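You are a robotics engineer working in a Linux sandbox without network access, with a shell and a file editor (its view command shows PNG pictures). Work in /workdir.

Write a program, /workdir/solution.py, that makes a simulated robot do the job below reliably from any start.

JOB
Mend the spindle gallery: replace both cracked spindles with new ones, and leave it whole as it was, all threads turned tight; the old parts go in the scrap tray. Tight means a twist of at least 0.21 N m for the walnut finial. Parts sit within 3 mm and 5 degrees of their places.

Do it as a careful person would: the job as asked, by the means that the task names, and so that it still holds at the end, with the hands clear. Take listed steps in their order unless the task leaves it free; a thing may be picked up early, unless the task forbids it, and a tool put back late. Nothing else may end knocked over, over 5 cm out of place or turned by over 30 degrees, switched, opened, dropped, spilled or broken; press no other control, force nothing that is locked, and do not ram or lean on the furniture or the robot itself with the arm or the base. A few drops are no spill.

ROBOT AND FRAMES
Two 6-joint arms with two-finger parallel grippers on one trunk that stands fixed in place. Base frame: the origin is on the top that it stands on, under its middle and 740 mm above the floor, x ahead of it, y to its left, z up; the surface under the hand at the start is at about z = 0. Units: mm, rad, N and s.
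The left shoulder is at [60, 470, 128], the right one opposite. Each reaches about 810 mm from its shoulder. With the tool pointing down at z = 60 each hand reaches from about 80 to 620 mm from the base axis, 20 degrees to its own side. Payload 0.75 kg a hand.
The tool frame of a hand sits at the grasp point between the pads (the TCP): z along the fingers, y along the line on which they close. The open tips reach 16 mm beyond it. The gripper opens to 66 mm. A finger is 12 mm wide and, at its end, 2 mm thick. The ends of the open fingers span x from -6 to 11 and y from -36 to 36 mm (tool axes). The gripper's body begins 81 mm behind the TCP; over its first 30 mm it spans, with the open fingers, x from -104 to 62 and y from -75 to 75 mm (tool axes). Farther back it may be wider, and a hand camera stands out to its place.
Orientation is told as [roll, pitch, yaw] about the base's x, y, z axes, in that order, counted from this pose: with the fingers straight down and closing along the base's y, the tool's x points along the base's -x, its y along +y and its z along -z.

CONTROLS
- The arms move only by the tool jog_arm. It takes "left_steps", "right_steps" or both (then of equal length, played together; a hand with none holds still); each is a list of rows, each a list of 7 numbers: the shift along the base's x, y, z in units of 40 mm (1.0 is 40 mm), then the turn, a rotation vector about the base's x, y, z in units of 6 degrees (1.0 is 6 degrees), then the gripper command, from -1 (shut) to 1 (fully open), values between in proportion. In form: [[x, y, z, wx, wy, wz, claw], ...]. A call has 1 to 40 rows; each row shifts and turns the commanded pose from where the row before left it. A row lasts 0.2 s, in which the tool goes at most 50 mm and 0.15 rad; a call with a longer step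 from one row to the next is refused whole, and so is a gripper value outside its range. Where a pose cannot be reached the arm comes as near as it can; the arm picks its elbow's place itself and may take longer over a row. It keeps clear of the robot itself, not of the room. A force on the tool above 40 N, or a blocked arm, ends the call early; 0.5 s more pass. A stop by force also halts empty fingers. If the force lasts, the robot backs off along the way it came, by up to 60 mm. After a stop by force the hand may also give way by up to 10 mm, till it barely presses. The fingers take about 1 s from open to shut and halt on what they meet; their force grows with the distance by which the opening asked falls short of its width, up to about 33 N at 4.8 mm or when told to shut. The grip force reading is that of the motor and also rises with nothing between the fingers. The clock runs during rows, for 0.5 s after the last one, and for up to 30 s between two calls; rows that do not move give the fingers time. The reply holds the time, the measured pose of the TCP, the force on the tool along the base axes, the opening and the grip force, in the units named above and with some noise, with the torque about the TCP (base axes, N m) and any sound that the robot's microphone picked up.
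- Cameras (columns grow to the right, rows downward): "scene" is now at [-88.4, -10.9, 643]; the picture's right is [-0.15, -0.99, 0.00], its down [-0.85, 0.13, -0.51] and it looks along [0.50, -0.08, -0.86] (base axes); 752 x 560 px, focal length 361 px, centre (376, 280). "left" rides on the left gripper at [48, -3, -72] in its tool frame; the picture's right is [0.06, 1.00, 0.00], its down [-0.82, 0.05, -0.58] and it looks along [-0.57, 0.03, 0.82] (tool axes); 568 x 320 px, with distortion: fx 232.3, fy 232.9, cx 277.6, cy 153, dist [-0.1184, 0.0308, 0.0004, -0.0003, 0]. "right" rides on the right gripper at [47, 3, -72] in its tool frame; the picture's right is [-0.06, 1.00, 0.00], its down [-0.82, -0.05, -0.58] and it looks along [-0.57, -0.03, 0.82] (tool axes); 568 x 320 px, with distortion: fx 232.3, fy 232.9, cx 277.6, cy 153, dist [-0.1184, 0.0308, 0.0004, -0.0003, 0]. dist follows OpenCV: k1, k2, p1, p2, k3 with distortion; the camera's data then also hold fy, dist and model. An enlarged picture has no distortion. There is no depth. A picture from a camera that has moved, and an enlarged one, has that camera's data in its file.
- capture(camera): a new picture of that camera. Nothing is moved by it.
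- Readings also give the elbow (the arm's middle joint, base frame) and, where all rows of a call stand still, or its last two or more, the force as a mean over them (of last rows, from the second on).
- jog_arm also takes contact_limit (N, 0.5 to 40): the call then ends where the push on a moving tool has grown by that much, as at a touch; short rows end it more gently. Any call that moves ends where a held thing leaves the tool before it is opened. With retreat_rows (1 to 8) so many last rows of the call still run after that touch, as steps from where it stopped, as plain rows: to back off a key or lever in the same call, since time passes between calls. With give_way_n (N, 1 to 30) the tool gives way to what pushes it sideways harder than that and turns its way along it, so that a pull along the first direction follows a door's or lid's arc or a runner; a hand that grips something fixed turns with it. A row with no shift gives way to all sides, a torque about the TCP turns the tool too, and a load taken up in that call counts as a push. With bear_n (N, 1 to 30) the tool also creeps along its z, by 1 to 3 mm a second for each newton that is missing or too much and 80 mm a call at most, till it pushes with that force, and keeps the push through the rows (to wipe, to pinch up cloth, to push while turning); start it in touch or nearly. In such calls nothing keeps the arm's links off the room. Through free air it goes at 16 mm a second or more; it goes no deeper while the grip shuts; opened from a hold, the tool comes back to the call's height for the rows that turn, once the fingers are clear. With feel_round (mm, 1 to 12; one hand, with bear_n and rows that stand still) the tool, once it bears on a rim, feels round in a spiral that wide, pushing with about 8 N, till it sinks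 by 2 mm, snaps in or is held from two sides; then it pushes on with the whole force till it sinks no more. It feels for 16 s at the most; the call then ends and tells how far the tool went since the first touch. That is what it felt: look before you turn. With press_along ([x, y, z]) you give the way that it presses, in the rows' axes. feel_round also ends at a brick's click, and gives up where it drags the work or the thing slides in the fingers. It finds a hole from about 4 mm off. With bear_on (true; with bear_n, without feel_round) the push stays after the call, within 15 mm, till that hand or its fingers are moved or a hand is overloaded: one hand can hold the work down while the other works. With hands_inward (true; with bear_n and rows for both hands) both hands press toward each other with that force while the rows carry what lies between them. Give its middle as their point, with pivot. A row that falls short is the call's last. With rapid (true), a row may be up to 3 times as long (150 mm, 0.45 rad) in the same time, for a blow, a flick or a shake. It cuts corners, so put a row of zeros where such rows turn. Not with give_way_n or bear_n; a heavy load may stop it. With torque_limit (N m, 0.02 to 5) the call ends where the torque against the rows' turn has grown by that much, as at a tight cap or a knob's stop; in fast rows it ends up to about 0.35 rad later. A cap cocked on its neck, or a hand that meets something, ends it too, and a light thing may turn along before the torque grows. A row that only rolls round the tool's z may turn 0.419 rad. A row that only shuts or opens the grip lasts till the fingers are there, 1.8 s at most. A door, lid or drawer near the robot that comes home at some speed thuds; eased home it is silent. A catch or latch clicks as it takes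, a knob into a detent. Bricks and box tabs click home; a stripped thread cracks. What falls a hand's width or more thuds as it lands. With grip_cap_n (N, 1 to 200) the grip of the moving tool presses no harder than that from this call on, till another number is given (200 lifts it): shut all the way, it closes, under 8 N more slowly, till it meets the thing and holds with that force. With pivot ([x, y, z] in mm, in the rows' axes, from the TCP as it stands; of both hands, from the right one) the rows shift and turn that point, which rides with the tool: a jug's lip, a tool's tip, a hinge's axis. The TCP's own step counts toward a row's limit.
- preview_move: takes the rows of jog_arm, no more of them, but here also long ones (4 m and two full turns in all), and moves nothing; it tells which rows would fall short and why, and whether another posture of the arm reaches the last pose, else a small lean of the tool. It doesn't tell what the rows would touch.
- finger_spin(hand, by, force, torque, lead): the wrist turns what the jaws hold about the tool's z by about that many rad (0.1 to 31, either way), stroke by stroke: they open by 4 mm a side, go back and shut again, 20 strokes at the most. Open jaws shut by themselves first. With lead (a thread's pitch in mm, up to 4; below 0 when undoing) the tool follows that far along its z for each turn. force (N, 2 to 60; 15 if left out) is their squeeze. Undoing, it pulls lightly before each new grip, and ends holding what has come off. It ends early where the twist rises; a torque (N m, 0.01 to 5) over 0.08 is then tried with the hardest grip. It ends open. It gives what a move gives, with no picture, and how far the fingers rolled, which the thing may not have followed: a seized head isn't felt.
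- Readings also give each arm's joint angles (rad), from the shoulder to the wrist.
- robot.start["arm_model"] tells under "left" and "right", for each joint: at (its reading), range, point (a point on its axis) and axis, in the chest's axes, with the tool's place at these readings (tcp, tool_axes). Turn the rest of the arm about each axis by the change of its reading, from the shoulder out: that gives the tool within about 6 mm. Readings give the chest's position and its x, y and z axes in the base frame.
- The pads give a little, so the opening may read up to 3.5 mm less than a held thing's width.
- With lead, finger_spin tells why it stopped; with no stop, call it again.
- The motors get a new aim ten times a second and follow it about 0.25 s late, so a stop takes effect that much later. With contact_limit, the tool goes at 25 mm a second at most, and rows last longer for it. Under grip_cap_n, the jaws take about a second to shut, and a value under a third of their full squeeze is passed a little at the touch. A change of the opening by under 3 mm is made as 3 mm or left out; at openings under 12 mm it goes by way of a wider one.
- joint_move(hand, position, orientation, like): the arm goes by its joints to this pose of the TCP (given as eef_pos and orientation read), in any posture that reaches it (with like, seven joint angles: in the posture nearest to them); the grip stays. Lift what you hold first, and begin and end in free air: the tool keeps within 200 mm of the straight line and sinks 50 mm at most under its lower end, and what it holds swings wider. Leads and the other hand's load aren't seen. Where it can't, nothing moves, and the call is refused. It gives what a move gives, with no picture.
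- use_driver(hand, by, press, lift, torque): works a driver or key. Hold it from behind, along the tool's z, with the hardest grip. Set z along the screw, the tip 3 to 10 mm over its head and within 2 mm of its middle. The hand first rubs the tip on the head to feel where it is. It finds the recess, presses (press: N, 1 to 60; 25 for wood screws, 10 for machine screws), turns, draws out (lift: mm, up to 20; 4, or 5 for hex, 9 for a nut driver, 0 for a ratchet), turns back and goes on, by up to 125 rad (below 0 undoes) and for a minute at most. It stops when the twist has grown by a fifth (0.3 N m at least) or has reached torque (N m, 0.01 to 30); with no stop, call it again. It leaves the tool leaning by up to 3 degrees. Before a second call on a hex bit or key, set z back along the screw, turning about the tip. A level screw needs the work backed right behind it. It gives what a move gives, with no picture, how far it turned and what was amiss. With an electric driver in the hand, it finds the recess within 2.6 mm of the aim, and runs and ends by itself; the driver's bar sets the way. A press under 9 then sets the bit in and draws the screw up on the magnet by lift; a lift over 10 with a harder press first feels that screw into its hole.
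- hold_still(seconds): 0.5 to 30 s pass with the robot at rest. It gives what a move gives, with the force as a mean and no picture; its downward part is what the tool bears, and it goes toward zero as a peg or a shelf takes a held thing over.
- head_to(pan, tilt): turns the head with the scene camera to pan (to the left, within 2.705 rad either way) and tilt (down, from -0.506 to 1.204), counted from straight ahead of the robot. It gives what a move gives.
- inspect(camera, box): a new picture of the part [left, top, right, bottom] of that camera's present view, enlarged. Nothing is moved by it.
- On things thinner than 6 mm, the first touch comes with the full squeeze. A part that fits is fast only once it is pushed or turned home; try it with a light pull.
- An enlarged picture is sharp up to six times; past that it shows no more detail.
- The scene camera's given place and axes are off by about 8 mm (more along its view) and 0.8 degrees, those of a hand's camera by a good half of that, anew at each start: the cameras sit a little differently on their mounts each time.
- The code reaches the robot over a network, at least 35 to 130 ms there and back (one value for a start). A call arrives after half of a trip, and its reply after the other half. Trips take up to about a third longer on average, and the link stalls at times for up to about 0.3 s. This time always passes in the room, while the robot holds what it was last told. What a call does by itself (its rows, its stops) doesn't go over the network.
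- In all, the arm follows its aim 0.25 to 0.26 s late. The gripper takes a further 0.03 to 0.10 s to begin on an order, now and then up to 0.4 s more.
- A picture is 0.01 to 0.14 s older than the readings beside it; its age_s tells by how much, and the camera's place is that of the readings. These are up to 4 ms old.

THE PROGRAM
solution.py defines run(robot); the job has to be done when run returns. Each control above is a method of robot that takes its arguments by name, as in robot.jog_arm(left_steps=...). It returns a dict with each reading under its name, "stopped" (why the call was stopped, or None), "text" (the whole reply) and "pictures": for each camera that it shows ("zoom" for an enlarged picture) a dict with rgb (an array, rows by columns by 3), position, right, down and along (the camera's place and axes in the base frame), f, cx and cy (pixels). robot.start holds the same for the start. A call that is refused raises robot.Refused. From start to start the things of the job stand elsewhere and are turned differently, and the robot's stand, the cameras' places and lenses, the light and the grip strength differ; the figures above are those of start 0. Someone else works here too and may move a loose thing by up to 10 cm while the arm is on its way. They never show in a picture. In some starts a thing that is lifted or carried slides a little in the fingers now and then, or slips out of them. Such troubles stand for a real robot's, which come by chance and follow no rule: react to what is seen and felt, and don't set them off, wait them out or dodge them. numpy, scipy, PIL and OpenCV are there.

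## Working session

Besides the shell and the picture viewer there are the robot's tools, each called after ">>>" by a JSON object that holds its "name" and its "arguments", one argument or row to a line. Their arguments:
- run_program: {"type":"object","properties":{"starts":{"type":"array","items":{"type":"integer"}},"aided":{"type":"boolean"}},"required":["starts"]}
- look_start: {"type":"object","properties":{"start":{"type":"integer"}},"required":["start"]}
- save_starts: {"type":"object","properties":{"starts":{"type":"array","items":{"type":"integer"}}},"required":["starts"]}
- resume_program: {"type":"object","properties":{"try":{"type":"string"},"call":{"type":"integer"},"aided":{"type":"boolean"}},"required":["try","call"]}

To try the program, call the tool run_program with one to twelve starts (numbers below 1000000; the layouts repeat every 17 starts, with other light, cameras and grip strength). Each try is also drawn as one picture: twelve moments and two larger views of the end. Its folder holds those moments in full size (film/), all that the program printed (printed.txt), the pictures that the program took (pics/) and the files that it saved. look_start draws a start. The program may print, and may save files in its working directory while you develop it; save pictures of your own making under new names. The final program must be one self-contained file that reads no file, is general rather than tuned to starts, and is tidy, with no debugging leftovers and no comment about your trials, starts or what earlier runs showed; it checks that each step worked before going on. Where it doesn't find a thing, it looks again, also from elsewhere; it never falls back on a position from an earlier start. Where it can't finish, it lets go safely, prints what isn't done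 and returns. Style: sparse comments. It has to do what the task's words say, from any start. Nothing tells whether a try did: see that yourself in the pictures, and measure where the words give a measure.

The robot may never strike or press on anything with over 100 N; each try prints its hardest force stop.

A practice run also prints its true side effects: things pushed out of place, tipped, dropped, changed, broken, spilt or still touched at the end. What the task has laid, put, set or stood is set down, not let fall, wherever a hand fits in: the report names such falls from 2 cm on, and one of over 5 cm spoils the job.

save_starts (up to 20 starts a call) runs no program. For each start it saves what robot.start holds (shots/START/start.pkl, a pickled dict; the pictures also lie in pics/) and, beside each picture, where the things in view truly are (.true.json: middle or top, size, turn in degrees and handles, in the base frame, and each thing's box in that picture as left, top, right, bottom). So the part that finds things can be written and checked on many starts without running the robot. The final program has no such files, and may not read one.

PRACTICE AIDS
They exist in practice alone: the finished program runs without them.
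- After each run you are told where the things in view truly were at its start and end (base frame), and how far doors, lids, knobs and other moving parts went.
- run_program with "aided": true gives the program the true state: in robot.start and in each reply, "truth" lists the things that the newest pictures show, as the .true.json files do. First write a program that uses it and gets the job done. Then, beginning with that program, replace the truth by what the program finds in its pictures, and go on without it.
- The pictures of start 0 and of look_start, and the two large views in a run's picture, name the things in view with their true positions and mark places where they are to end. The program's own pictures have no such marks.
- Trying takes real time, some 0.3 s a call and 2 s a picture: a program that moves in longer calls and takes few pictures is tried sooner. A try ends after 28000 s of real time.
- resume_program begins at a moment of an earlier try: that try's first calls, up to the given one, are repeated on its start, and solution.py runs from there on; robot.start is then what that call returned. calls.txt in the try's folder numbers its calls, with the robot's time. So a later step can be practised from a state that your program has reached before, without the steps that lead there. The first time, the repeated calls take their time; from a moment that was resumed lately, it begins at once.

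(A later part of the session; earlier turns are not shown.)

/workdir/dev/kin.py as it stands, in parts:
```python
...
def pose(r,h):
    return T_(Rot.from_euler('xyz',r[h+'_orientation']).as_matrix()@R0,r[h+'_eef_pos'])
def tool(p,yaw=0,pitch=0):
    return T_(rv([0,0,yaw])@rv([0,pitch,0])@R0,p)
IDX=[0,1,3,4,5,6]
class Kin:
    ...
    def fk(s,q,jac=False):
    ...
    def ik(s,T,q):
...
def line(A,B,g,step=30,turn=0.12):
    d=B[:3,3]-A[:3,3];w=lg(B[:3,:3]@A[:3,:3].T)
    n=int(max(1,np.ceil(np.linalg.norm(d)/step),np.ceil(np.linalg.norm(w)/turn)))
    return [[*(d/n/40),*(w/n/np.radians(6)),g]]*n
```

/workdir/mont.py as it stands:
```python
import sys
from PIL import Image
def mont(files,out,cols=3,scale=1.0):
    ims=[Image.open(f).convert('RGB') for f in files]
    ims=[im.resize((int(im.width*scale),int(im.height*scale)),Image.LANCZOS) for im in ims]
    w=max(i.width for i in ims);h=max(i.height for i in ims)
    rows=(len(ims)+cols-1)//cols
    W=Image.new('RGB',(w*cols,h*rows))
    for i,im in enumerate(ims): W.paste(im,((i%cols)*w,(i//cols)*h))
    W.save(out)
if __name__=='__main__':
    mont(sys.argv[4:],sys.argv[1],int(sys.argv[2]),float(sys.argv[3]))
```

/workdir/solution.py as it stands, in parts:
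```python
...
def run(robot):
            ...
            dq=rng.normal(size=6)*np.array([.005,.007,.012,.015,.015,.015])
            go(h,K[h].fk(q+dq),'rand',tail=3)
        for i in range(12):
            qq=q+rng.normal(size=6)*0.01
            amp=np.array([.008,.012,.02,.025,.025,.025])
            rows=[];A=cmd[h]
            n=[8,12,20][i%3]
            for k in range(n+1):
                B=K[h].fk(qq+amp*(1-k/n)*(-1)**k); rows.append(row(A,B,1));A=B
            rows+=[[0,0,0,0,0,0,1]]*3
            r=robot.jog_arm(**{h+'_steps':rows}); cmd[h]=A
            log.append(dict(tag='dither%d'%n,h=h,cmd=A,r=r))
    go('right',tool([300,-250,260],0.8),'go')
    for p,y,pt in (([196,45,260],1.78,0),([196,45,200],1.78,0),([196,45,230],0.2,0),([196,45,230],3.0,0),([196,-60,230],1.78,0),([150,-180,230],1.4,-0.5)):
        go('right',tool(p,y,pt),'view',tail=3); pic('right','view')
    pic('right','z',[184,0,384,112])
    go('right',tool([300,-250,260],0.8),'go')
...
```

```bash
cd /workdir && sed -i 's/rows.append(row(A,B,1));A=B/rows+=line(A,B,1,step=48,turn=0.145);A=B/' solution.py
```

```text
(no output)
```

>>> {"name": "run_program", "arguments": {
  "starts": [4],
  "aided": true
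}}

```text
start 4: the program ran to its end; ended at 262 s after 138 calls; force stops 0; side effects: none; picture: runs/006_start4/film.png
truly, at the start (base frame, mm): oak rail base middle [196.0, 45.0, 77.0], turned -78.0 degrees; oak spindle middle [170.0, 168.0, 78.0], turned -78.0 degrees; oak spindle middle [141.0, 349.0, 70.0], turned -82.0 degrees; oak spindle middle [187.0, 86.0, 78.0], turned -78.0 degrees; oak spindle middle [147.0, 299.0, 70.0], turned -82.0 degrees; oak spindle middle [214.0, -37.0, 78.0], turned -78.0 degrees; oak spindle middle [223.0, -78.0, 78.0], turned -78.0 degrees; oak handrail middle [196.0, 45.0, 135.0], turned -78.0 degrees; walnut finial middle [196.0, 45.0, 161.0], turned -78.0 degrees; cracked spindle middle [178.0, 127.0, 78.0], turned -78.0 degrees; cracked spindle middle [205.0, 4.0, 78.0], turned -78.0 degrees; scrap tray top [157.0, -280.0, 4.0], turned -128.0 degrees; spindle holder middle [212.0, 333.0, 11.0], turned -82.0 degrees; scrap tray middle [157.0, -280.0, 15.0], turned -128.0 degrees; leaflet middle [451.0, 20.0, 133.0], turned -86.0 degrees; walnut brace middle [283.0, 575.0, 18.0], turned -90.0 degrees
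truly, at the end (base frame, mm): oak rail base middle [196.0, 45.0, 77.0], turned -78.0 degrees; oak spindle middle [170.0, 168.0, 78.0], turned -78.0 degrees; oak spindle middle [141.0, 349.0, 70.0], turned -82.0 degrees; oak spindle middle [187.0, 86.0, 78.0], turned -78.0 degrees; oak spindle middle [147.0, 299.0, 70.0], turned -82.0 degrees; oak spindle middle [214.0, -37.0, 78.0], turned -78.0 degrees; oak spindle middle [223.0, -78.0, 78.0], turned -78.0 degrees; oak handrail middle [196.0, 45.0, 135.0], turned -78.0 degrees; walnut finial middle [196.0, 45.0, 161.0], turned -78.0 degrees; cracked spindle middle [178.0, 127.0, 78.0], turned -78.0 degrees; cracked spindle middle [205.0, 4.0, 78.0], turned -78.0 degrees; scrap tray top [157.0, -280.0, 4.0], turned -128.0 degrees; scrap tray middle [157.0, -280.0, 15.0], turned -128.0 degrees; leaflet middle [451.0, 20.0, 133.0], turned -86.0 degrees; spindle holder middle [212.0, 333.0, 11.0], turned -82.0 degrees
view 0.7435963153839111
view 0.6423752307891846
view 0.5658552646636963
view 0.6521086692810059
view 0.8344449996948242
view 0.8718311786651611
z 0.5704338550567627
grip 0.6481373310089111
grip 0.5028872489929199
grip 0.4649922847747803
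grip 0.5410411357879639
grip 0.9321517944335938
view 0.7588484287261963
view 0.49997949600219727
view 0.5979738235473633
s 0.6091101169586182
```

```bash
cd /workdir && cat > dev/an1.py <<'EOF'
import sys,pickle
sys.path.insert(0,'/workdir/dev')
from kin import *
np.set_printoptions(precision=1,suppress=True,linewidth=200)
import matplotlib
EOF
python3 dev/an1.py; cat > dev/an1.py <<'EOF'
import sys,pickle
sys.path.insert(0,'/workdir/dev')
from kin import *
np.set_printoptions(precision=1,suppress=True,linewidth=200)
st,log=pickle.load(open('runs/006_start4/log.pkl','rb'))
K=Kin(st,'right')
prev=None; X=[];Y=[]
for i,e in enumerate(log[:106]):
    r=e['r']; qr=np.array(r['right_joint angles'])[IDX]
    q=K.ik(pose(r,'right'),qr); qc=K.ik(e['cmd'],qr)
    _,J=K.fk(q,True); J[:3]/=1000
    tau=J.T@np.r_[r.get('right_mean force',r['right_force']),r['right_torque']]
    if prev is not None and (i<16 or 40<i<68 or i>92): print(e['tag'],'dq',(q-prev)*1e3,'s',(qc-q)*1e3,'tau',tau.round(2)*10,'dp',pose(r,'right')[:3,3]-e['cmd'][:3,3])
    prev=q;X.append(qc-q);Y.append(tau)
X=np.array(X);Y=np.array(Y)
for sl in (slice(0,53),slice(53,106)):
  for j in range(6):
    a=np.polyfit(X[sl,j],Y[sl,j],1); print(j,'K %.1f'%a[0],'s0 %.1f'%(-a[1]/a[0]*1e3),'res %.3f'%np.std(Y[sl,j]-np.polyval(a,X[sl,j])), np.percentile(X[sl,j]*1e3,[0,10,25,50,75,90,100]))
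print([k for k in log[-2]['r']], log[-2]['r']['pictures'].keys())
EOF
python3 dev/an1.py; cd runs/006_start4/pics; python3 /workdir/mont.py /workdir/pics/a.png 3 1 $(ls *.png | tail -n +4 | head -15)
```

```text
rand dq [ 2.1  1.9 -0.1  1.8 -4.5 -1.6] s [  0.6   5.2 -13.9  -2.2   9.6   2.8] tau [-1.1 -6.1 -0.6 -1.2  5.3  0.1] dp [-0.4 -0.7 -1.8]
rand dq [  5.1   5.5 -10.8 -18.2  -1.5  -1.2] s [  1.4   7.2 -19.2  -4.5   9.8  -0.9] tau [-1.8  8.3 32.7  0.4 23.  -0.1] dp [-0.8 -1.5 -2.6]
rand dq [-13.9   0.3 -11.6   5.9   1.4  -3.8] s [ -2.8  -1.3 -14.1  -2.4   9.6  -2.4] tau [ 1.7 11.7 32.1  0.3 19.   0.5] dp [-1.5  0.7 -4.7]
rand dq [10.3 -1.2 15.  26.  -5.   5.9] s [  0.6   8.8 -15.8   3.1  12.7   1.7] tau [ -2.9 -13.4 -13.9  -1.8  -2.   -0.1] dp [ 0.5 -1.1 -0.8]
rand dq [  2.1   0.7  -3.5 -26.    5.5   0.5] s [  0.9   1.4 -19.6  -5.3  10.4  -0.8] tau [-1.1  7.6 21.5  0.1 14.9 -0.3] dp [-0.9 -0.6 -5.2]
rand dq [-2.5  0.9 -2.4 17.  13.   3.7] s [ -6.1  -1.6 -10.2  -0.3   7.5  -2.4] tau [ 1.3  9.  23.2 -0.6 13.4 -0.1] dp [-2.5  1.1 -3.7]
rand dq [  0.2   1.3   1.2  12.8 -12.   17.4] s [-4.6 -2.4 -0.1  1.2 -2.6 -2.4] tau [  0.  -13.4 -15.1  -0.4  -3.   -0.1] dp [-1.7  0.3 -1.1]
rand dq [  2.7  -1.5   5.3 -20.   23.3   6.2] s [  2.7   5.5 -11.7  -5.9  14.8  -1.9] tau [-1.9 -6.4 -1.8 -0.   0.1 -0.5] dp [ 0.2  0.6 -1.1]
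rand dq [  3.1   4.6  -2.5 -12.6  -8.3 -22.4] s [ 1.9  4.6 -8.1 -6.7  1.2  0.9] tau [-1.8 -1.2 13.   0.5 14.2  0.5] dp [-1.  -1.3 -0.4]
rand dq [ -9.1  -0.6   1.4  20.1 -21.5 -13.4] s [-4.4 -1.2 -8.7  1.7  5.  -5.5] tau [ 1.3 -7.4 -5.8  0.2  1.3  0.5] dp [-1.5  0.4 -3.1]
rand dq [ 0.1 -1.  20.6 -9.9  8.9 -1.6] s [ -0.3 -11.2 -13.5  -6.2  18.8   2.2] tau [  0.4  -7.3 -24.8   1.  -18.1   0.3] dp [-0.2  3.4 -8.8]
rand dq [  6.9   0.3  -3.6 -27.   -0.5   9.9] s [  2.9   6.  -23.2  -4.8  15.2   6.4] tau [-3.9 11.4 32.3 -0.9 19.3 -0.1] dp [-0.1 -1.2 -4.3]
rand dq [ 0.3  0.2  1.8  9.3 -4.8  7.1] s [ -0.3  -7.8 -10.8  -0.9   9.3   3.1] tau [  0.   -9.4 -19.   -1.2  -8.7   0.2] dp [ 0.1  1.3 -6.6]
rand dq [ -3.    1.5  -6.8  11.7  -1.2 -26.9] s [ -2.1   9.  -23.6  -2.3  14.8  -0.4] tau [ 1.5  8.9 31.7  1.2 20.3 -0.3] dp [-1.8 -1.1 -3. ]
rand dq [-6.7  0.9 -1.8 28.7  0.8 38.4] s [ -2.   -1.5 -17.   -2.1   8.3   2.9] tau [ 3.2  6.7 14.8  0.6 10.9 -0.1] dp [-1.4 -0.2 -5.7]
dither8 dq [18.7 -1.7 32.8  7.9 51.9 17.6] s [ -0.8 -11.3 -16.3  -0.1  12.3  -3. ] tau [ -1.6  -8.  -25.2  -0.1 -14.8   0.1] dp [ 0.1  1.5 -9.6]
dither12 dq [-16.5  13.7 -13.9  -5.2 -12.6  -5.5] s [ -1.1   4.  -14.3  -2.3   9.3   0.2] tau [-0.9 -1.7 12.7 -1.   9.9  0.5] dp [-1.1 -0.4 -2.5]
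dither20 dq [15.6 -5.6 12.1 22.8 -8.9  5.8] s [ -2.2 -25.2 -15.   -4.3   9.4  -3.6] tau [ 1.4  9.6 -4.7  0.2 -9.4  0.3] dp [ -0.8   3.3 -15.3]
dither8 dq [-20.5   2.6 -10.1 -15.7  -4.8  -9.4] s [ -0.7   4.9 -20.   -1.6  10.2   0.7] tau [-2.  -0.5 10.5 -0.8 10.5 -0.2] dp [-1.1 -1.2 -3.7]
dither12 dq [ 9.5 -0.8 -5.   5.4 -6.3 -1.6] s [ -1.9 -10.1 -14.   -4.3  13.   -2.5] tau [  2.6  -8.8 -22.8   2.2 -12.7   0.8] dp [-1.   2.3 -8.6]
dither20 dq [ 26.5  -0.6   1.5 -13.1   4.9   7.2] s [ -0.7  -6.8 -17.3  -2.7  12.5  -1.6] tau [-0.6 13.8 27.4  0.4 14.7  0. ] dp [-0.6  1.1 -8.1]
dither8 dq [-26.1  -1.8  -6.3  26.9  17.3  -4.1] s [ -1.8 -22.9 -16.   -2.1   9.5  -1. ] tau [ -0.8   5.3 -12.9   0.8 -12.6   0.3] dp [ -0.3   2.9 -14.6]
dither12 dq [ -2.9  -0.6  -8.7 -12.  -19.8  -7.3] s [ -1.4 -20.1 -23.8  -3.2  14.   -0. ] tau [  0.9   1.4 -17.9   0.3 -18.6   0.2] dp [ -0.4   2.6 -15.9]
dither20 dq [ -4.2  -0.5  15.1 -17.9  17.1  18.5] s [ -1.5  -7.  -21.2  -0.7  14.   -0.9] tau [ 1.9 -0.4 -7.3 -0.1 -5.8  0.3] dp [-0.5  0.9 -9.3]
dither8 dq [ -2.8  -1.3   3.4  18.  -15.2   1.5] s [ -1.8  -7.4 -15.9  -1.4  10.2  -1.7] tau [-0.3  1.2  0.  -0.  -0.1 -0.5] dp [-0.8  1.  -7.9]
dither12 dq [ 19.7   0.6   9.9 -40.9  13.2  -9. ] s [  0.1  -7.3 -17.2  -1.3  12.3  -1.3] tau [ -0.1  -9.  -25.4  -0.4 -14.1  -0.3] dp [ 0.1  0.8 -8.2]
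dither20 dq [-10.9  -2.6  -6.2  43.6  -1.7  -4.7] s [ -2.4 -17.4 -16.   -3.    8.7  -0.9] tau [ 1.2  5.  -5.1  0.3 -7.9 -0. ] dp [ -1.    2.1 -12.3]
go dq [-667.6  -98.   584.8   -4.1 -506.6   32.2] s [ -0.8  13.2 -23.1  -3.   13.4   4.1] tau [  2.1 -13.2 -10.2   0.2   2.   -0.6] dp [-3.8 -1.4 -1.3]
rand dq [ 1.7  0.   6.3 -0.2 -5.3 -0.3] s [  3.7   5.4 -17.1  -0.1   6.7   0. ] tau [ -1.9 -12.4 -16.2  -1.8  -2.9  -0.6] dp [-2.2 -3.2 -2.7]
rand dq [-4.2  7.4 -0.9 -9.5 -7.5  5.9] s [ -2.9  10.5 -24.4  -1.6   9.7   3. ] tau [ 2.3  2.8 23.3  1.3 17.2 -0.3] dp [-5.1 -1.5 -2.7]
rand dq [ 0.5  0.9 -1.6  5.5  9.1 -7.3] s [  6.    4.1 -21.9  -4.4  18.2   1.5] tau [-1.1  3.4 13.3 -1.1  5.3 -0.1] dp [-1.4 -2.8 -4.6]
rand dq [-0.1 -0.7 -0.3 -0.1 10.3 -0. ] s [  2.8  -5.  -18.8  -2.1  12.3   0.8] tau [-0.7  7.9 13.8 -1.5  3.5 -0.1] dp [-2.2 -2.3 -7.4]
rand dq [  1.2  -0.3   0.6 -24.  -12.7   8.8] s [  1.7  -1.6 -12.9  -0.2   4.    0.6] tau [-2.4 -4.5 -9.9  0.1 -2.3  0.4] dp [-2.2 -2.2 -4.3]
rand dq [ 2.7 -0.3 -3.5  8.2  1.5 -4.9] s [  4.7   8.2 -26.6  -4.2  15.3   1.7] tau [-2.2  7.5 24.3 -1.3 10.9  0.2] dp [-3.3 -3.5 -4.3]
rand dq [  3.3   0.7 -16.9  45.2   3.7  -6.9] s [  2.5   9.9 -25.1   2.3   8.5  -4.2] tau [-1.   9.5 31.6 -1.2 18.7  0.3] dp [-3.7 -4.3 -3.2]
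rand dq [ -0.2   0.4   2.7 -17.7   7.2  18.5] s [  1.6   4.9 -13.9  -7.1  19.9   5.4] tau [  1.1  -9.  -14.8   1.2  -8.3  -0.2] dp [-0.4  0.6 -2. ]
rand dq [-11.6   1.5  20.6 -13.2 -16.8 -24.5] s [ -1.   17.7 -18.8  -2.9  11.7   0.4] tau [  0.9 -15.6 -12.9   1.9   1.    0.9] dp [-3.  -0.8  1.8]
rand dq [  1.4  -0.1 -15.   15.1  15.4   5.6] s [  5.1  -0.8 -24.3  -0.1  14.1   3.4] tau [-2.3 11.5 24.7 -2.4  9.  -0.5] dp [-2.4 -4.  -7.3]
rand dq [  2.9   1.4  -2.7 -15.5   3.   17.7] s [  5.3  11.9 -25.6  -5.9  19.8   2.4] tau [-2.9  5.7 26.6 -0.5 13.7  0.1] dp [-2.3 -2.7 -2.5]
rand dq [ -0.7   1.2  -3.  -14.7 -13.7  -6. ] s [  3.4   9.3 -22.5  -4.3   6.4  -0.5] tau [-1.6  5.1 28.2  0.7 19.6  0.5] dp [-4.  -3.3 -2.7]
rand dq [-0.8  0.4 -1.6  8.1 -1.1 -0.3] s [ -0.9  -2.7 -19.5   0.4   5.4   3.4] tau [ 2.4  8.8 24.2  0.4 13.7  0.1] dp [-4.  -2.2 -6.7]
rand dq [ 2.   0.6 -0.2  0.5 11.   0.7] s [  5.   -3.2 -10.1   0.5  17.4  -1.5] tau [ -1.8  -7.1 -15.1  -1.   -9.3   0.4] dp [ 1.6 -1.5 -4.2]
rand dq [-0.2  0.7 -0.6 -0.2  1.8  9.9] s [ -0.2  -6.5 -13.2  -3.2  11.1   1.7] tau [-0.6 -1.1 -8.3  0.1 -7.2 -0. ] dp [-1.9 -0.4 -6.3]
dither8 dq [  4.5  -0.9 -14.9  -1.9 -15.4  -7.1] s [ -1.   -2.3 -21.2  -1.3  11.2  -2.7] tau [ 1.9  7.4 13.3  0.3  5.2  0.1] dp [-3.7 -1.6 -7. ]
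dither12 dq [ 3.9 -1.   0.4 -4.6  6.7 29.4] s [  1.1  -9.1 -17.6  -2.2   9.1   2.1] tau [-1.7  3.3 -3.3 -0.2 -2.1 -0.2] dp [-2.8 -1.9 -8.7]
dither20 dq [ -9.5  -0.2  23.6   8.4   3.1 -19. ] s [ -0.7  -0.5 -19.   -1.6  15.2   1.2] tau [ -1.7  -7.7 -18.8   0.2  -8.2  -0.1] dp [-2.5 -0.9 -5.6]
dither8 dq [  9.9   0.3  -0.7 -16.3 -15.5  18.9] s [ -1.2  -6.1 -21.3  -0.6  12.2  -0.3] tau [-0.7  4.2  1.8  0.4  1.   0.1] dp [-3.6 -1.7 -8.5]
dither12 dq [-10.2  -0.  -15.    4.   27.1 -25.5] s [ -0.7  -9.1 -16.3  -1.5   6.3   0.1] tau [0.7 4.8 3.3 1.1 0.4 0.2] dp [-3.3 -1.5 -8.2]
dither20 dq [  0.2  -0.9  -0.8  -2.9 -24.6  18.1] s [ -0.4  -1.2 -17.3   0.3   8.9  -1.3] tau [-2.1 -1.1 -5.4 -0.3 -3.4 -0.1] dp [-2.8 -1.7 -5.4]
dither8 dq [ -8.7  -0.1  -7.    3.5   5.7 -17.8] s [ -0.6   1.9 -24.5  -0.7  12.3  -0.3] tau [ 1.1  8.8 21.8  0.  10.2  0.1] dp [-4.1 -2.2 -6.3]
dither12 dq [ 15.7  -1.1   4.1  -8.5 -21.3  11.7] s [  0.5  -3.7 -23.8  -1.8  17.5   1.1] tau [  1.2  -3.1 -19.1   0.8  -9.7  -0. ] dp [-3.  -1.8 -8.3]
dither20 dq [-18.1  -1.4   4.1  37.2  22.4  13. ] s [  0.6 -15.8 -19.8  -1.1  13.5  -4.8] tau [  0.1   4.  -13.9  -0.4 -11.6   0. ] dp [ -2.7  -1.7 -12. ]
dither8 dq [ 14.7  -0.9 -10.9 -28.    2.   -6.6] s [ -0.4   6.6 -20.1  -0.2  11.4  -6. ] tau [ 1.9  4.4 19.2 -0.4  8.9 -0.3] dp [-3.  -1.7 -3.1]
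dither12 dq [ -1.9   0.8   7.4  -1.2 -25.  -15.4] s [ -2.5  -8.7 -16.6  -2.4   9.5  -2.4] tau [0.1 5.5 2.2 1.1 0.6 0.2] dp [-3.3 -0.4 -8.4]
dither20 dq [ 5.4  5.1 25.3  6.  26.3 19.5] s [ -1.2   8.5 -21.2   0.3  16.4  -0.8] tau [ 0.6 -7.4 -8.6 -0.7 -0.4 -0.2] dp [-2.7 -1.3 -2.6]
0 K -58.9 s0 -0.3 res 0.132 [-6.1 -3.9 -1.9 -0.5  1.5  2.9  5.7]
1 K 0.3 s0 -913.3 res 0.916 [-25.2 -15.4 -10.1  -4.1   2.3   5.9   9. ]
2 K -166.7 s0 -11.3 res 1.849 [-25.2 -21.7 -17.4 -15.5 -12.   -8.1  -0.1]
3 K -18.7 s0 -2.8 res 0.098 [-9.3 -6.8 -4.5 -2.7 -1.3 -0.2  3.1]
4 K -69.1 s0 14.9 res 1.258 [-4.3  1.7  7.5 10.  13.1 14.8 18.8]
5 K -2.6 s0 1.3 res 0.035 [-7.3 -4.4 -2.5 -0.9  1.7  3.2  6.4]
0 K -43.6 s0 0.5 res 0.139 [-3.9 -2.5 -1.   0.5  2.9  4.4  6. ]
1 K -20.1 s0 2.1 res 0.775 [-15.8  -9.   -6.1  -2.3   4.7   9.2  17.7]
2 K -246.3 s0 -17.4 res 1.264 [-27.2 -25.4 -22.5 -18.8 -12.9 -11.2  -7.3]
3 K -18.3 s0 -2.4 res 0.093 [-8.7 -5.7 -3.5 -1.5 -0.   0.5  5.7]
4 K -77.6 s0 13.5 res 0.929 [ 4.   6.4  9.1 11.4 14.6 17.5 21.9]
5 K -2.3 s0 -0.2 res 0.034 [-8.7 -4.9 -1.9  0.4  2.1  4.   6.3]
['stopped', 'text', 'taken', 'truth', 'pictures'] dict_keys(['left'])Traceback (most recent call last):
  File "/workdir/dev/an1.py", line 5, in <module>
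    import matplotlib
ModuleNotFoundError: No module named 'matplotlib'
```

View /workdir/pics/a.png

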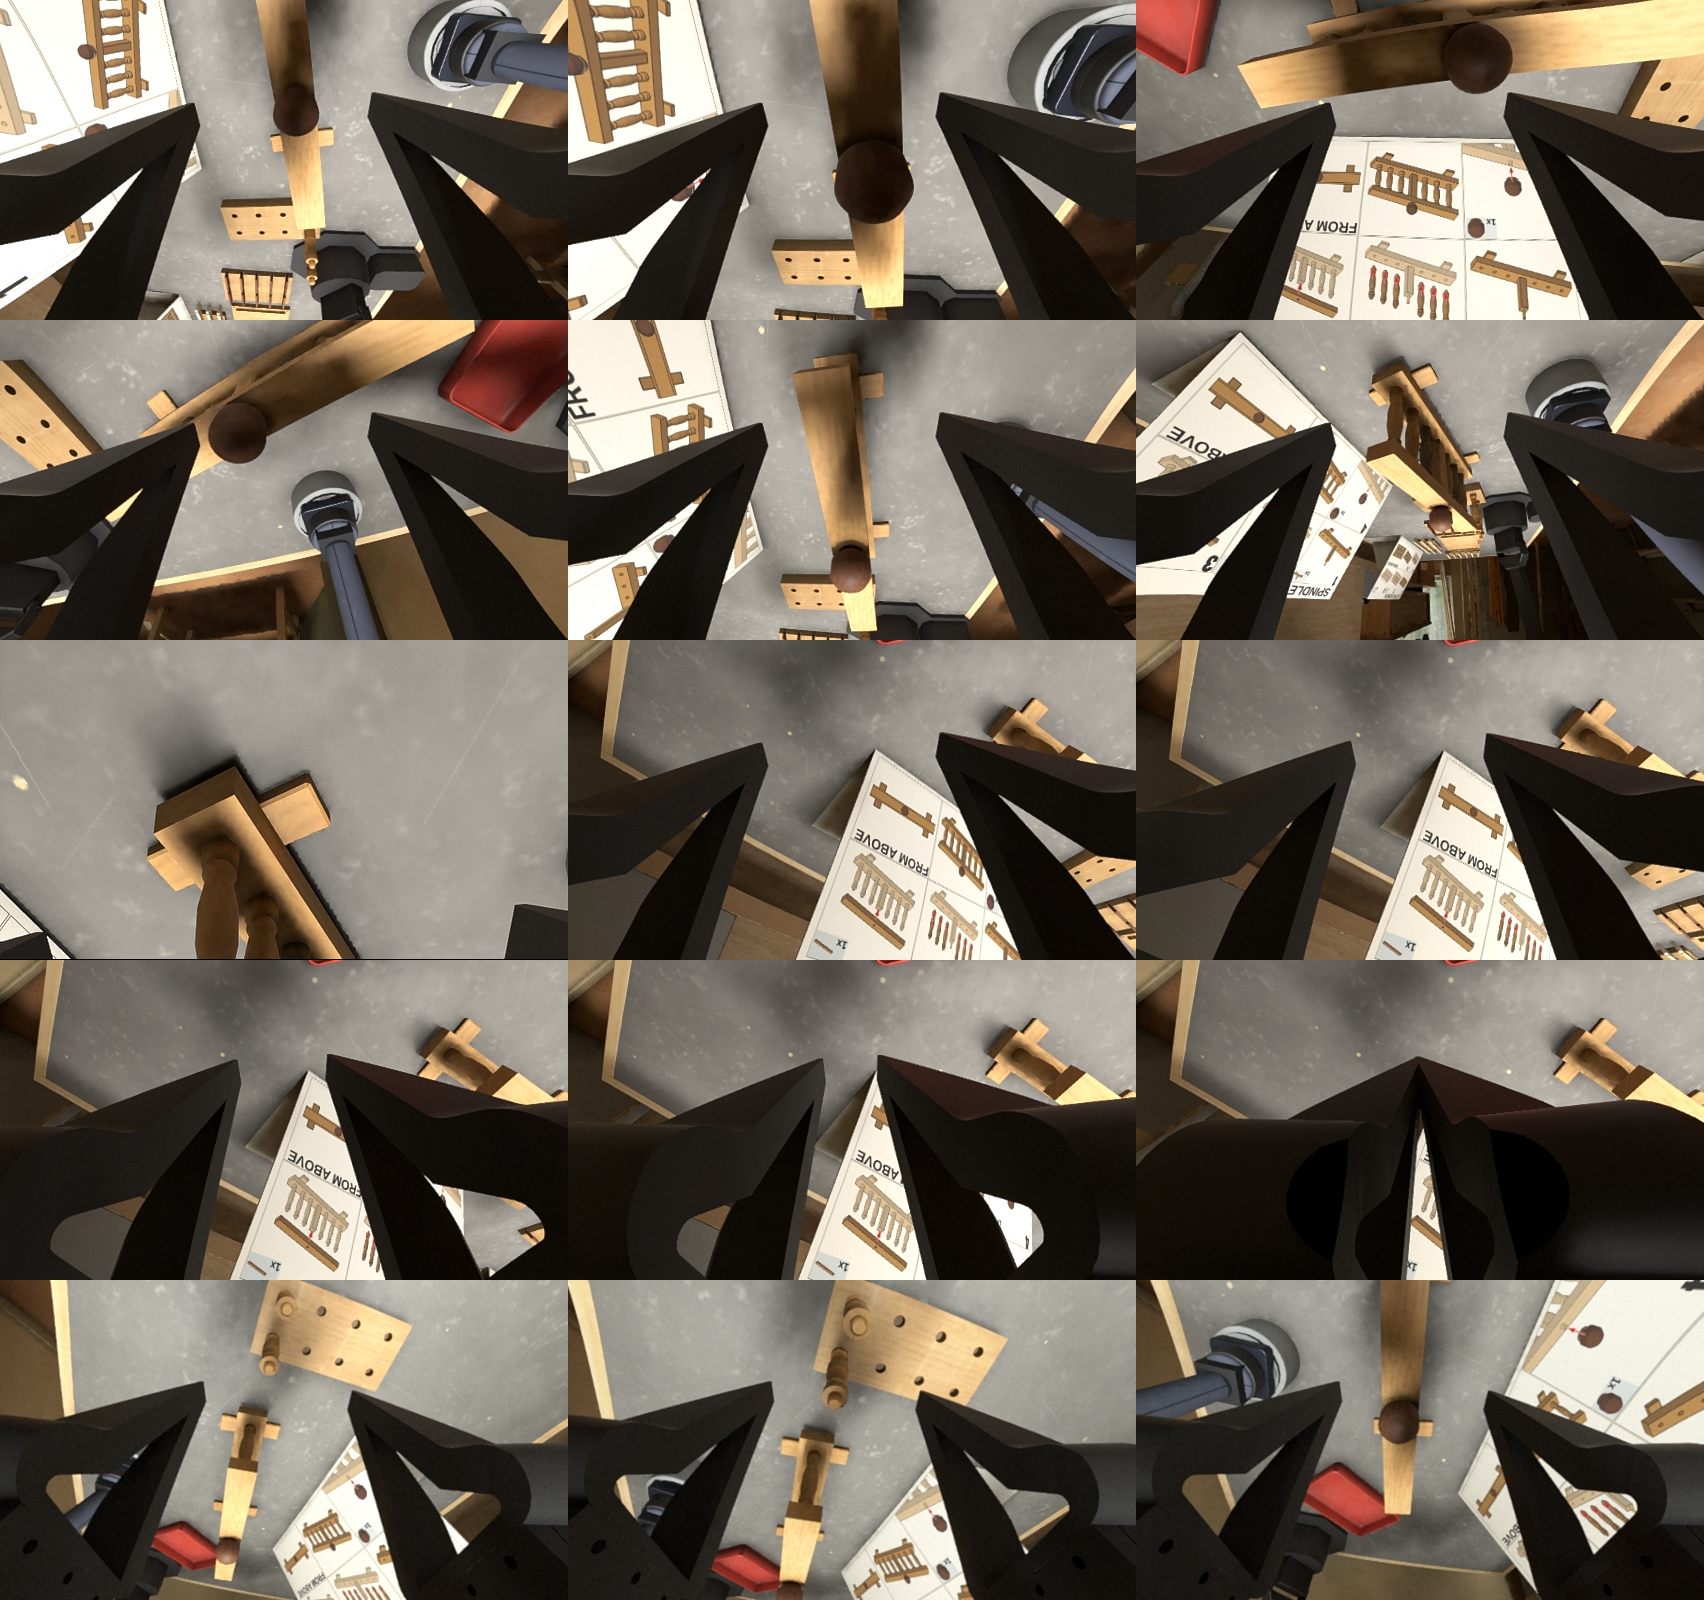

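```bash
cd /workdir && cat > solution.py <<'EOF'
import sys,pickle,time
sys.path.insert(0,'/workdir/dev')
from kin import *
def run(robot):
    log=[]; r=robot.start
    K={h:Kin(r,h) for h in('left','right')}
    cmd={h:pose(r,h) for h in K}
    def go(h,T,tag,g=1,tail=0,**k):
        rows=line(cmd[h],T,g,**k)+[[0,0,0,0,0,0,g]]*tail
        r=robot.jog_arm(**{h+'_steps':rows}); cmd[h]=T
        log.append(dict(tag=tag,h=h,cmd=T,r=r)); return r
    h='right'
    T=tool([330,-160,160],1.2); go(h,tool([330,-160,300],1.2),'go');go(h,T,'go',tail=3)
    q=K[h].ik(T,np.array(log[-1]['r'][h+'_joint angles'])[IDX])
    for j,st in enumerate([2,5,3,3,3,3]):
        for s in [1]*8+[-1]*14+[1]*10:
            q=q.copy(); q[j]+=s*st*1e-3
            go(h,K[h].fk(q),'j%d'%j,tail=1)
    go(h,tool([330,-160,200],1.2),'go')
    for z in list(range(195,90,-5))+list(range(100,150,5)):
        go(h,tool([330,-160,z],1.2),'z',tail=1)
    pickle.dump((robot.start,log),open('log.pkl','wb'))
EOF
cat > dev/an2.py <<'EOF'
import sys,pickle
sys.path.insert(0,'/workdir/dev')
from kin import *
np.set_printoptions(precision=1,suppress=True,linewidth=250)
st,log=pickle.load(open(sys.argv[1]+'/log.pkl','rb'))
K=Kin(st,'right')
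Q=[];C=[]
for i,e in enumerate(log):
    r=e['r']; qr=np.array(r['right_joint angles'])[IDX]
    Q.append(K.ik(pose(r,'right'),qr)); C.append(K.ik(e['cmd'],qr))
Q=np.array(Q)*1e3;C=np.array(C)*1e3
tags=np.array([e['tag'] for e in log])
for j in range(6):
    I=np.where(tags=='j%d'%j)[0]
    print(j,'dq',np.diff(Q[I[0]-1:I[-1]+1,j]).round(0).astype(int));print('   s',(C-Q)[I,j].round(0).astype(int))
    print('   others moved',np.ptp(Q[I],axis=0),' s range',np.ptp((C-Q)[I],axis=0))
for i in np.where(tags=='z')[0]:
    print((Q[i]-Q[i-1]),(C-Q)[i],pose(log[i]['r'],'right')[:3,3]-log[i]['cmd'][:3,3],log[i]['r']['right_force'])
EOF
```

```text
(no output)
```

>>> {"name": "run_program", "arguments": {
  "starts": [4]
}}

```text
start 4: the program ran to its end; ended at 234 s after 226 calls; force stops 0; side effects: none; picture: runs/007_start4/film.png
truly, at the start (base frame, mm): oak rail base middle [196.0, 45.0, 77.0], turned -78.0 degrees; oak spindle middle [170.0, 168.0, 78.0], turned -78.0 degrees; oak spindle middle [141.0, 349.0, 70.0], turned -82.0 degrees; oak spindle middle [187.0, 86.0, 78.0], turned -78.0 degrees; oak spindle middle [147.0, 299.0, 70.0], turned -82.0 degrees; oak spindle middle [214.0, -37.0, 78.0], turned -78.0 degrees; oak spindle middle [223.0, -78.0, 78.0], turned -78.0 degrees; oak handrail middle [196.0, 45.0, 135.0], turned -78.0 degrees; walnut finial middle [196.0, 45.0, 161.0], turned -78.0 degrees; cracked spindle middle [178.0, 127.0, 78.0], turned -78.0 degrees; cracked spindle middle [205.0, 4.0, 78.0], turned -78.0 degrees; scrap tray top [157.0, -280.0, 4.0], turned -128.0 degrees; spindle holder middle [212.0, 333.0, 11.0], turned -82.0 degrees; scrap tray middle [157.0, -280.0, 15.0], turned -128.0 degrees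; leaflet middle [451.0, 20.0, 133.0], turned -86.0 degrees; walnut brace middle [283.0, 575.0, 18.0], turned -90.0 degrees
truly, at the end (base frame, mm): oak rail base middle [196.0, 45.0, 77.0], turned -78.0 degrees; oak spindle middle [170.0, 168.0, 78.0], turned -78.0 degrees; oak spindle middle [141.0, 349.0, 70.0], turned -82.0 degrees; oak spindle middle [187.0, 86.0, 78.0], turned -78.0 degrees; oak spindle middle [147.0, 299.0, 70.0], turned -82.0 degrees; oak spindle middle [214.0, -37.0, 78.0], turned -78.0 degrees; oak spindle middle [223.0, -78.0, 78.0], turned -78.0 degrees; oak handrail middle [196.0, 45.0, 135.0], turned -78.0 degrees; walnut finial middle [196.0, 45.0, 161.0], turned -78.0 degrees; cracked spindle middle [178.0, 127.0, 78.0], turned -78.0 degrees; cracked spindle middle [205.0, 4.0, 78.0], turned -78.0 degrees; scrap tray top [157.0, -280.0, 4.0], turned -128.0 degrees; leaflet middle [451.0, 20.0, 133.0], turned -86.0 degrees; scrap tray middle [157.0, -280.0, 15.0], turned -128.0 degrees; spindle holder middle [212.0, 333.0, 11.0], turned -82.0 degrees; walnut brace middle [283.0, 575.0, 18.0], turned -90.0 degrees
```

```bash
cd /workdir && python3 dev/an2.py runs/007_start4
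```

```text
0 dq [ 0 -1  2  3  3  0  3  1  0  0  0 -1 -2 -2 -3 -3  0  0  0 -4 -2 -1  0  0  0  0  0  0  6  3  3  3]
   s [ 2  4  4  3  2  4  3  4  2  0 -2 -2 -2 -3 -1  0 -2 -4 -6 -4 -3 -4 -2  0  2  4  6  7  3  2  2  1]
   others moved [20.3  7.7  6.4  2.5  3.9 10.8]  s range [13.   7.7  6.4  2.5  3.9 10.8]
1 dq [  0  -1   1   8   0   7   4   7   1  -1   0   0   0   0  -1   1  -8  -2 -10   0 -12   0  -1  -1   0  -1   1   0   0   1   6   7]
   s [ -3   3   7   5  10   8   9   7   1  -3  -8 -13 -18 -23 -27 -32 -29 -33 -28 -32 -25 -30 -24 -18 -13  -7  -4   2   7  11   9   7]
   others moved [ 3.3 36.6  4.8  6.1  8.2 10.7]  s range [ 3.3 43.1  4.8  6.1  8.2 10.7]
2 dq [  1   3   0   1   9   6   2   1  -1   0   0  -2  -5 -11   0  -3  -3  -1  -2  -5  -1  -1   0   0   1   3   2   5   1   7  -1   5]
   s [ -6  -7  -4  -2  -8 -11 -10  -8  -9 -13 -16 -18 -16  -7 -10 -10 -10 -12 -13 -11 -13 -16 -12  -9  -7  -7  -6  -8  -6 -11  -7  -9]
   others moved [ 2.7  6.5 34.3  6.2 13.  10.1]  s range [ 2.7  6.5 15.8  6.2 13.  10.1]
3 dq [-1  3  9  0  0  9  0  0  0  0  0 -6  0 -5  0 -6  0 -8  0 -5  0 -5  2  0  0  9  0  0  6  3  0  0]
   s [ 1  1 -5 -2  1 -5 -2  1 -2 -5 -8 -5 -8 -6 -9 -5 -8 -3 -6 -4 -7 -5 -4 -1  2 -4 -1  2  0  0  3  6]
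   others moved [ 1.6  3.4  4.8 36.2  6.1  6.4]  s range [ 1.6  3.4  4.8 14.6  6.1  6.4]
4 dq [ 1  1  0  2 -1  0 19  0  1 -3 -1 -7  0 -2 -9  0 -3  1  0 -6 -2 -5 -1  0  3  0  0  0  2  5  5  5]
   s [ 6  8 11 12 15 18  2  5  2  1 -1  3  0 -1  5  2  2 -2 -5 -2 -3 -2  2  5  5  8 11 14 15 12 11  9]
   others moved [ 1.7  2.6  4.8  1.6 36.2  8.8]  s range [ 1.7  2.6  4.8  1.6 23.3  8.8]
5 dq [  0   1   0   0   0  18   0   0   0   0   0  -8   0   0  -4   0  -3 -10   0  -3  -1   0   0   0   0   0   0   0   0   0  21  -1]
   s [ 4  6  9 13 16  1  4  7  4  1 -3  3  0 -3 -2 -5 -5  2 -1 -1 -3 -6 -3  0  3  6  9 12 15 18  0  4]
   others moved [ 2.8  1.8  4.4  4.6  3.4 29.9]  s range [ 2.8  1.8  4.4  4.6  3.4 24.7]
[-1.1 -0.8 -1.  -1.8 -5.2 -1.1] [ -2.6 -22.6  -9.8  -2.4   3.9   1.4] [ -1.2   1.  -12.2] [7.1, 9.1, 4.3]
[ -0.1   0.5  14.4   1.3 -15.5  -0.2] [ -2.5 -21.9  -9.1  -3.7   3.1   1.6] [ -1.5   1.  -11.7] [6.3, 8.5, 2.2]
[ -0.   -1.1  12.8  -1.5 -16.5   0. ] [ -2.5 -19.4  -7.2  -2.3   3.4   1.6] [ -1.1   1.  -10.1] [5.9, 7.6, 3.7]
[  0.5  -0.8  12.9   0.1 -15.2   0.4] [ -3.  -16.9  -5.6  -2.4   2.5   1.2] [-1.3  1.1 -8.6] [5.2, 7.0, 3.5]
[ -1.2   0.3  13.3   0.7 -15.5  -1.3] [ -1.8 -15.2  -4.9  -3.    2.    2.5] [-1.1  0.8 -7.7] [5.2, 6.9, 3.0]
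[  0.6  -0.9  11.7  -0.5 -15.2   0.6] [ -2.4 -12.1  -2.8  -2.5   1.2   1.9] [-1.1  1.  -5.8] [5.4, 4.7, 2.5]
[ -0.8  -0.6  15.3   0.7 -16.6  -0.9] [-1.6 -9.  -4.7 -3.2  2.   2.8] [-1.3  0.5 -5.1] [4.3, 5.6, 3.4]
[  0.3   0.4  16.1   0.  -16.5   0.3] [-2.  -6.6 -7.7 -3.2  2.6  2.6] [-1.9  0.  -5. ] [3.1, 5.3, 3.4]
[ -0.4   0.2   9.9  -0.2 -15.5  -0.4] [-1.6 -3.8 -4.8 -3.   2.3  3. ] [-1.4  0.3 -3. ] [3.0, 4.2, 3.4]
[ -0.5  -1.   12.6   0.4 -15.7  -1.7] [-1.1  0.4 -4.9 -3.5  2.3  4.6] [-1.4  0.1 -1.3] [2.4, 2.1, 3.9]
[  0.2   1.1  13.5  -0.9 -18.1   1.4] [-1.3  2.8 -6.3 -2.6  4.7  3.3] [-1.3  0.1 -0.7] [2.1, 2.6, 3.5]
[ -0.3  -0.2  11.2   0.7 -12.9  -0.5] [-1.   6.7 -5.6 -3.3  2.   3.7] [-1.6 -0.2  1.1] [1.0, 1.4, 4.2]
[  0.3   2.5  11.3  -0.9 -17.3  -0.5] [-1.4  8.2 -5.3 -2.5  3.8  4.2] [-1.3  0.1  1.8] [0.7, 1.5, 4.6]
[  0.4   2.8  11.2   0.  -14.    0.4] [-1.8  9.6 -5.3 -2.5  2.3  3.9] [-1.6  0.   2.4] [-0.1, 0.8, 3.9]
[ -0.    5.9  11.4   0.  -17.3  -0.1] [-1.7  8.1 -5.7 -2.5  4.1  4. ] [-1.4  0.2  1.7] [0.5, 0.7, 3.4]
[ -0.1   3.8  11.3   0.  -15.1  -0.2] [-1.6  9.1 -6.3 -2.5  3.9  4.1] [-1.5  0.   1.9] [1.1, 0.3, 3.8]
[ -0.8   2.9  12.    0.  -14.8  -0.8] [-0.8 11.1 -7.9 -2.5  3.4  5. ] [-1.6 -0.6  2.3] [1.4, 1.0, 4.5]
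[  0.6   7.9   8.    0.  -15.9   0.5] [-1.4  8.4 -5.8 -2.5  4.   4.4] [-1.3  0.1  1.8] [0.6, 1.3, 4.4]
[ -0.3   6.1   6.4   0.  -12.5  -0.3] [-1.1  7.7 -2.3 -2.5  1.2  4.7] [-0.9  0.4  2.5] [0.0, 2.6, 4.7]
[ -0.3   4.5  12.2   0.  -16.7  -0.3] [-0.9  8.8 -5.  -2.6  2.8  5. ] [-1.1  0.   2.2] [0.8, 2.1, 5.1]
[  0.2   5.5   9.5   0.  -15.    0.1] [-1.   9.1 -5.2 -2.6  2.6  4.9] [-1.2  0.   2.3] [1.0, 0.9, 4.7]
[-0.2 -0.2  1.6  0.2  3.9  0.7] [ -0.8   3.4 -16.1  -2.7  13.9   4.2] [-2.  -1.  -3.1] [-2.5, -3.4, -0.9]
[-0.1 -0.3 -4.9 -1.  16.6  2.3] [ -0.7  -1.9 -20.7  -1.7  12.5   1.9] [-3.  -2.5 -6.6] [-4.3, -4.8, -3.1]
[ -0.4   1.5 -14.3   0.9  16.3  -1.7] [ -0.3  -8.8 -16.3  -2.6  11.4   3.5] [-2.3 -1.7 -8.2] [-3.8, -5.0, -4.2]
[ 0.1 -1.5 -9.8  0.2 16.7  0.2] [ -0.4 -12.4 -16.6  -2.8  10.    3.4] [-2.6 -1.9 -9.8] [-2.1, -3.8, -4.1]
[  0.    0.4 -10.8  -0.7  12.3   1.3] [ -0.5 -17.8 -16.2  -2.1  13.    2.1] [ -2.   -1.4 -11.9] [-1.8, -2.2, -4.9]
[ 0.5 -1.  -7.3 -1.5 15.2  0. ] [ -1.  -21.5 -19.6  -0.6  13.2   2.1] [ -2.5  -2.1 -14.4] [0.3, -0.9, -5.5]
[  0.1  -0.1 -11.3   0.6  15.9   0.9] [ -1.  -25.9 -19.2  -1.1  12.8   1.1] [ -2.5  -1.9 -16.1] [0.6, -0.3, -6.0]
[ -0.4  -1.5 -12.5   0.9  17.4  -0.6] [ -0.6 -28.6 -18.   -2.   10.8   1.7] [ -2.4  -1.8 -16.9] [1.1, 0.5, -6.8]
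[ -0.1  -2.8 -11.2  -0.   14.1  -0. ] [ -0.5 -29.8 -18.3  -2.   12.3   1.8] [ -2.1  -1.5 -17.5] [0.8, 0.8, -6.0]
[ 0.4 -5.4 -9.8  0.  15.3  0.4] [ -0.9 -28.1 -20.4  -2.   12.6   1.4] [ -2.4  -1.6 -17.4] [1.4, 1.0, -5.2]
```

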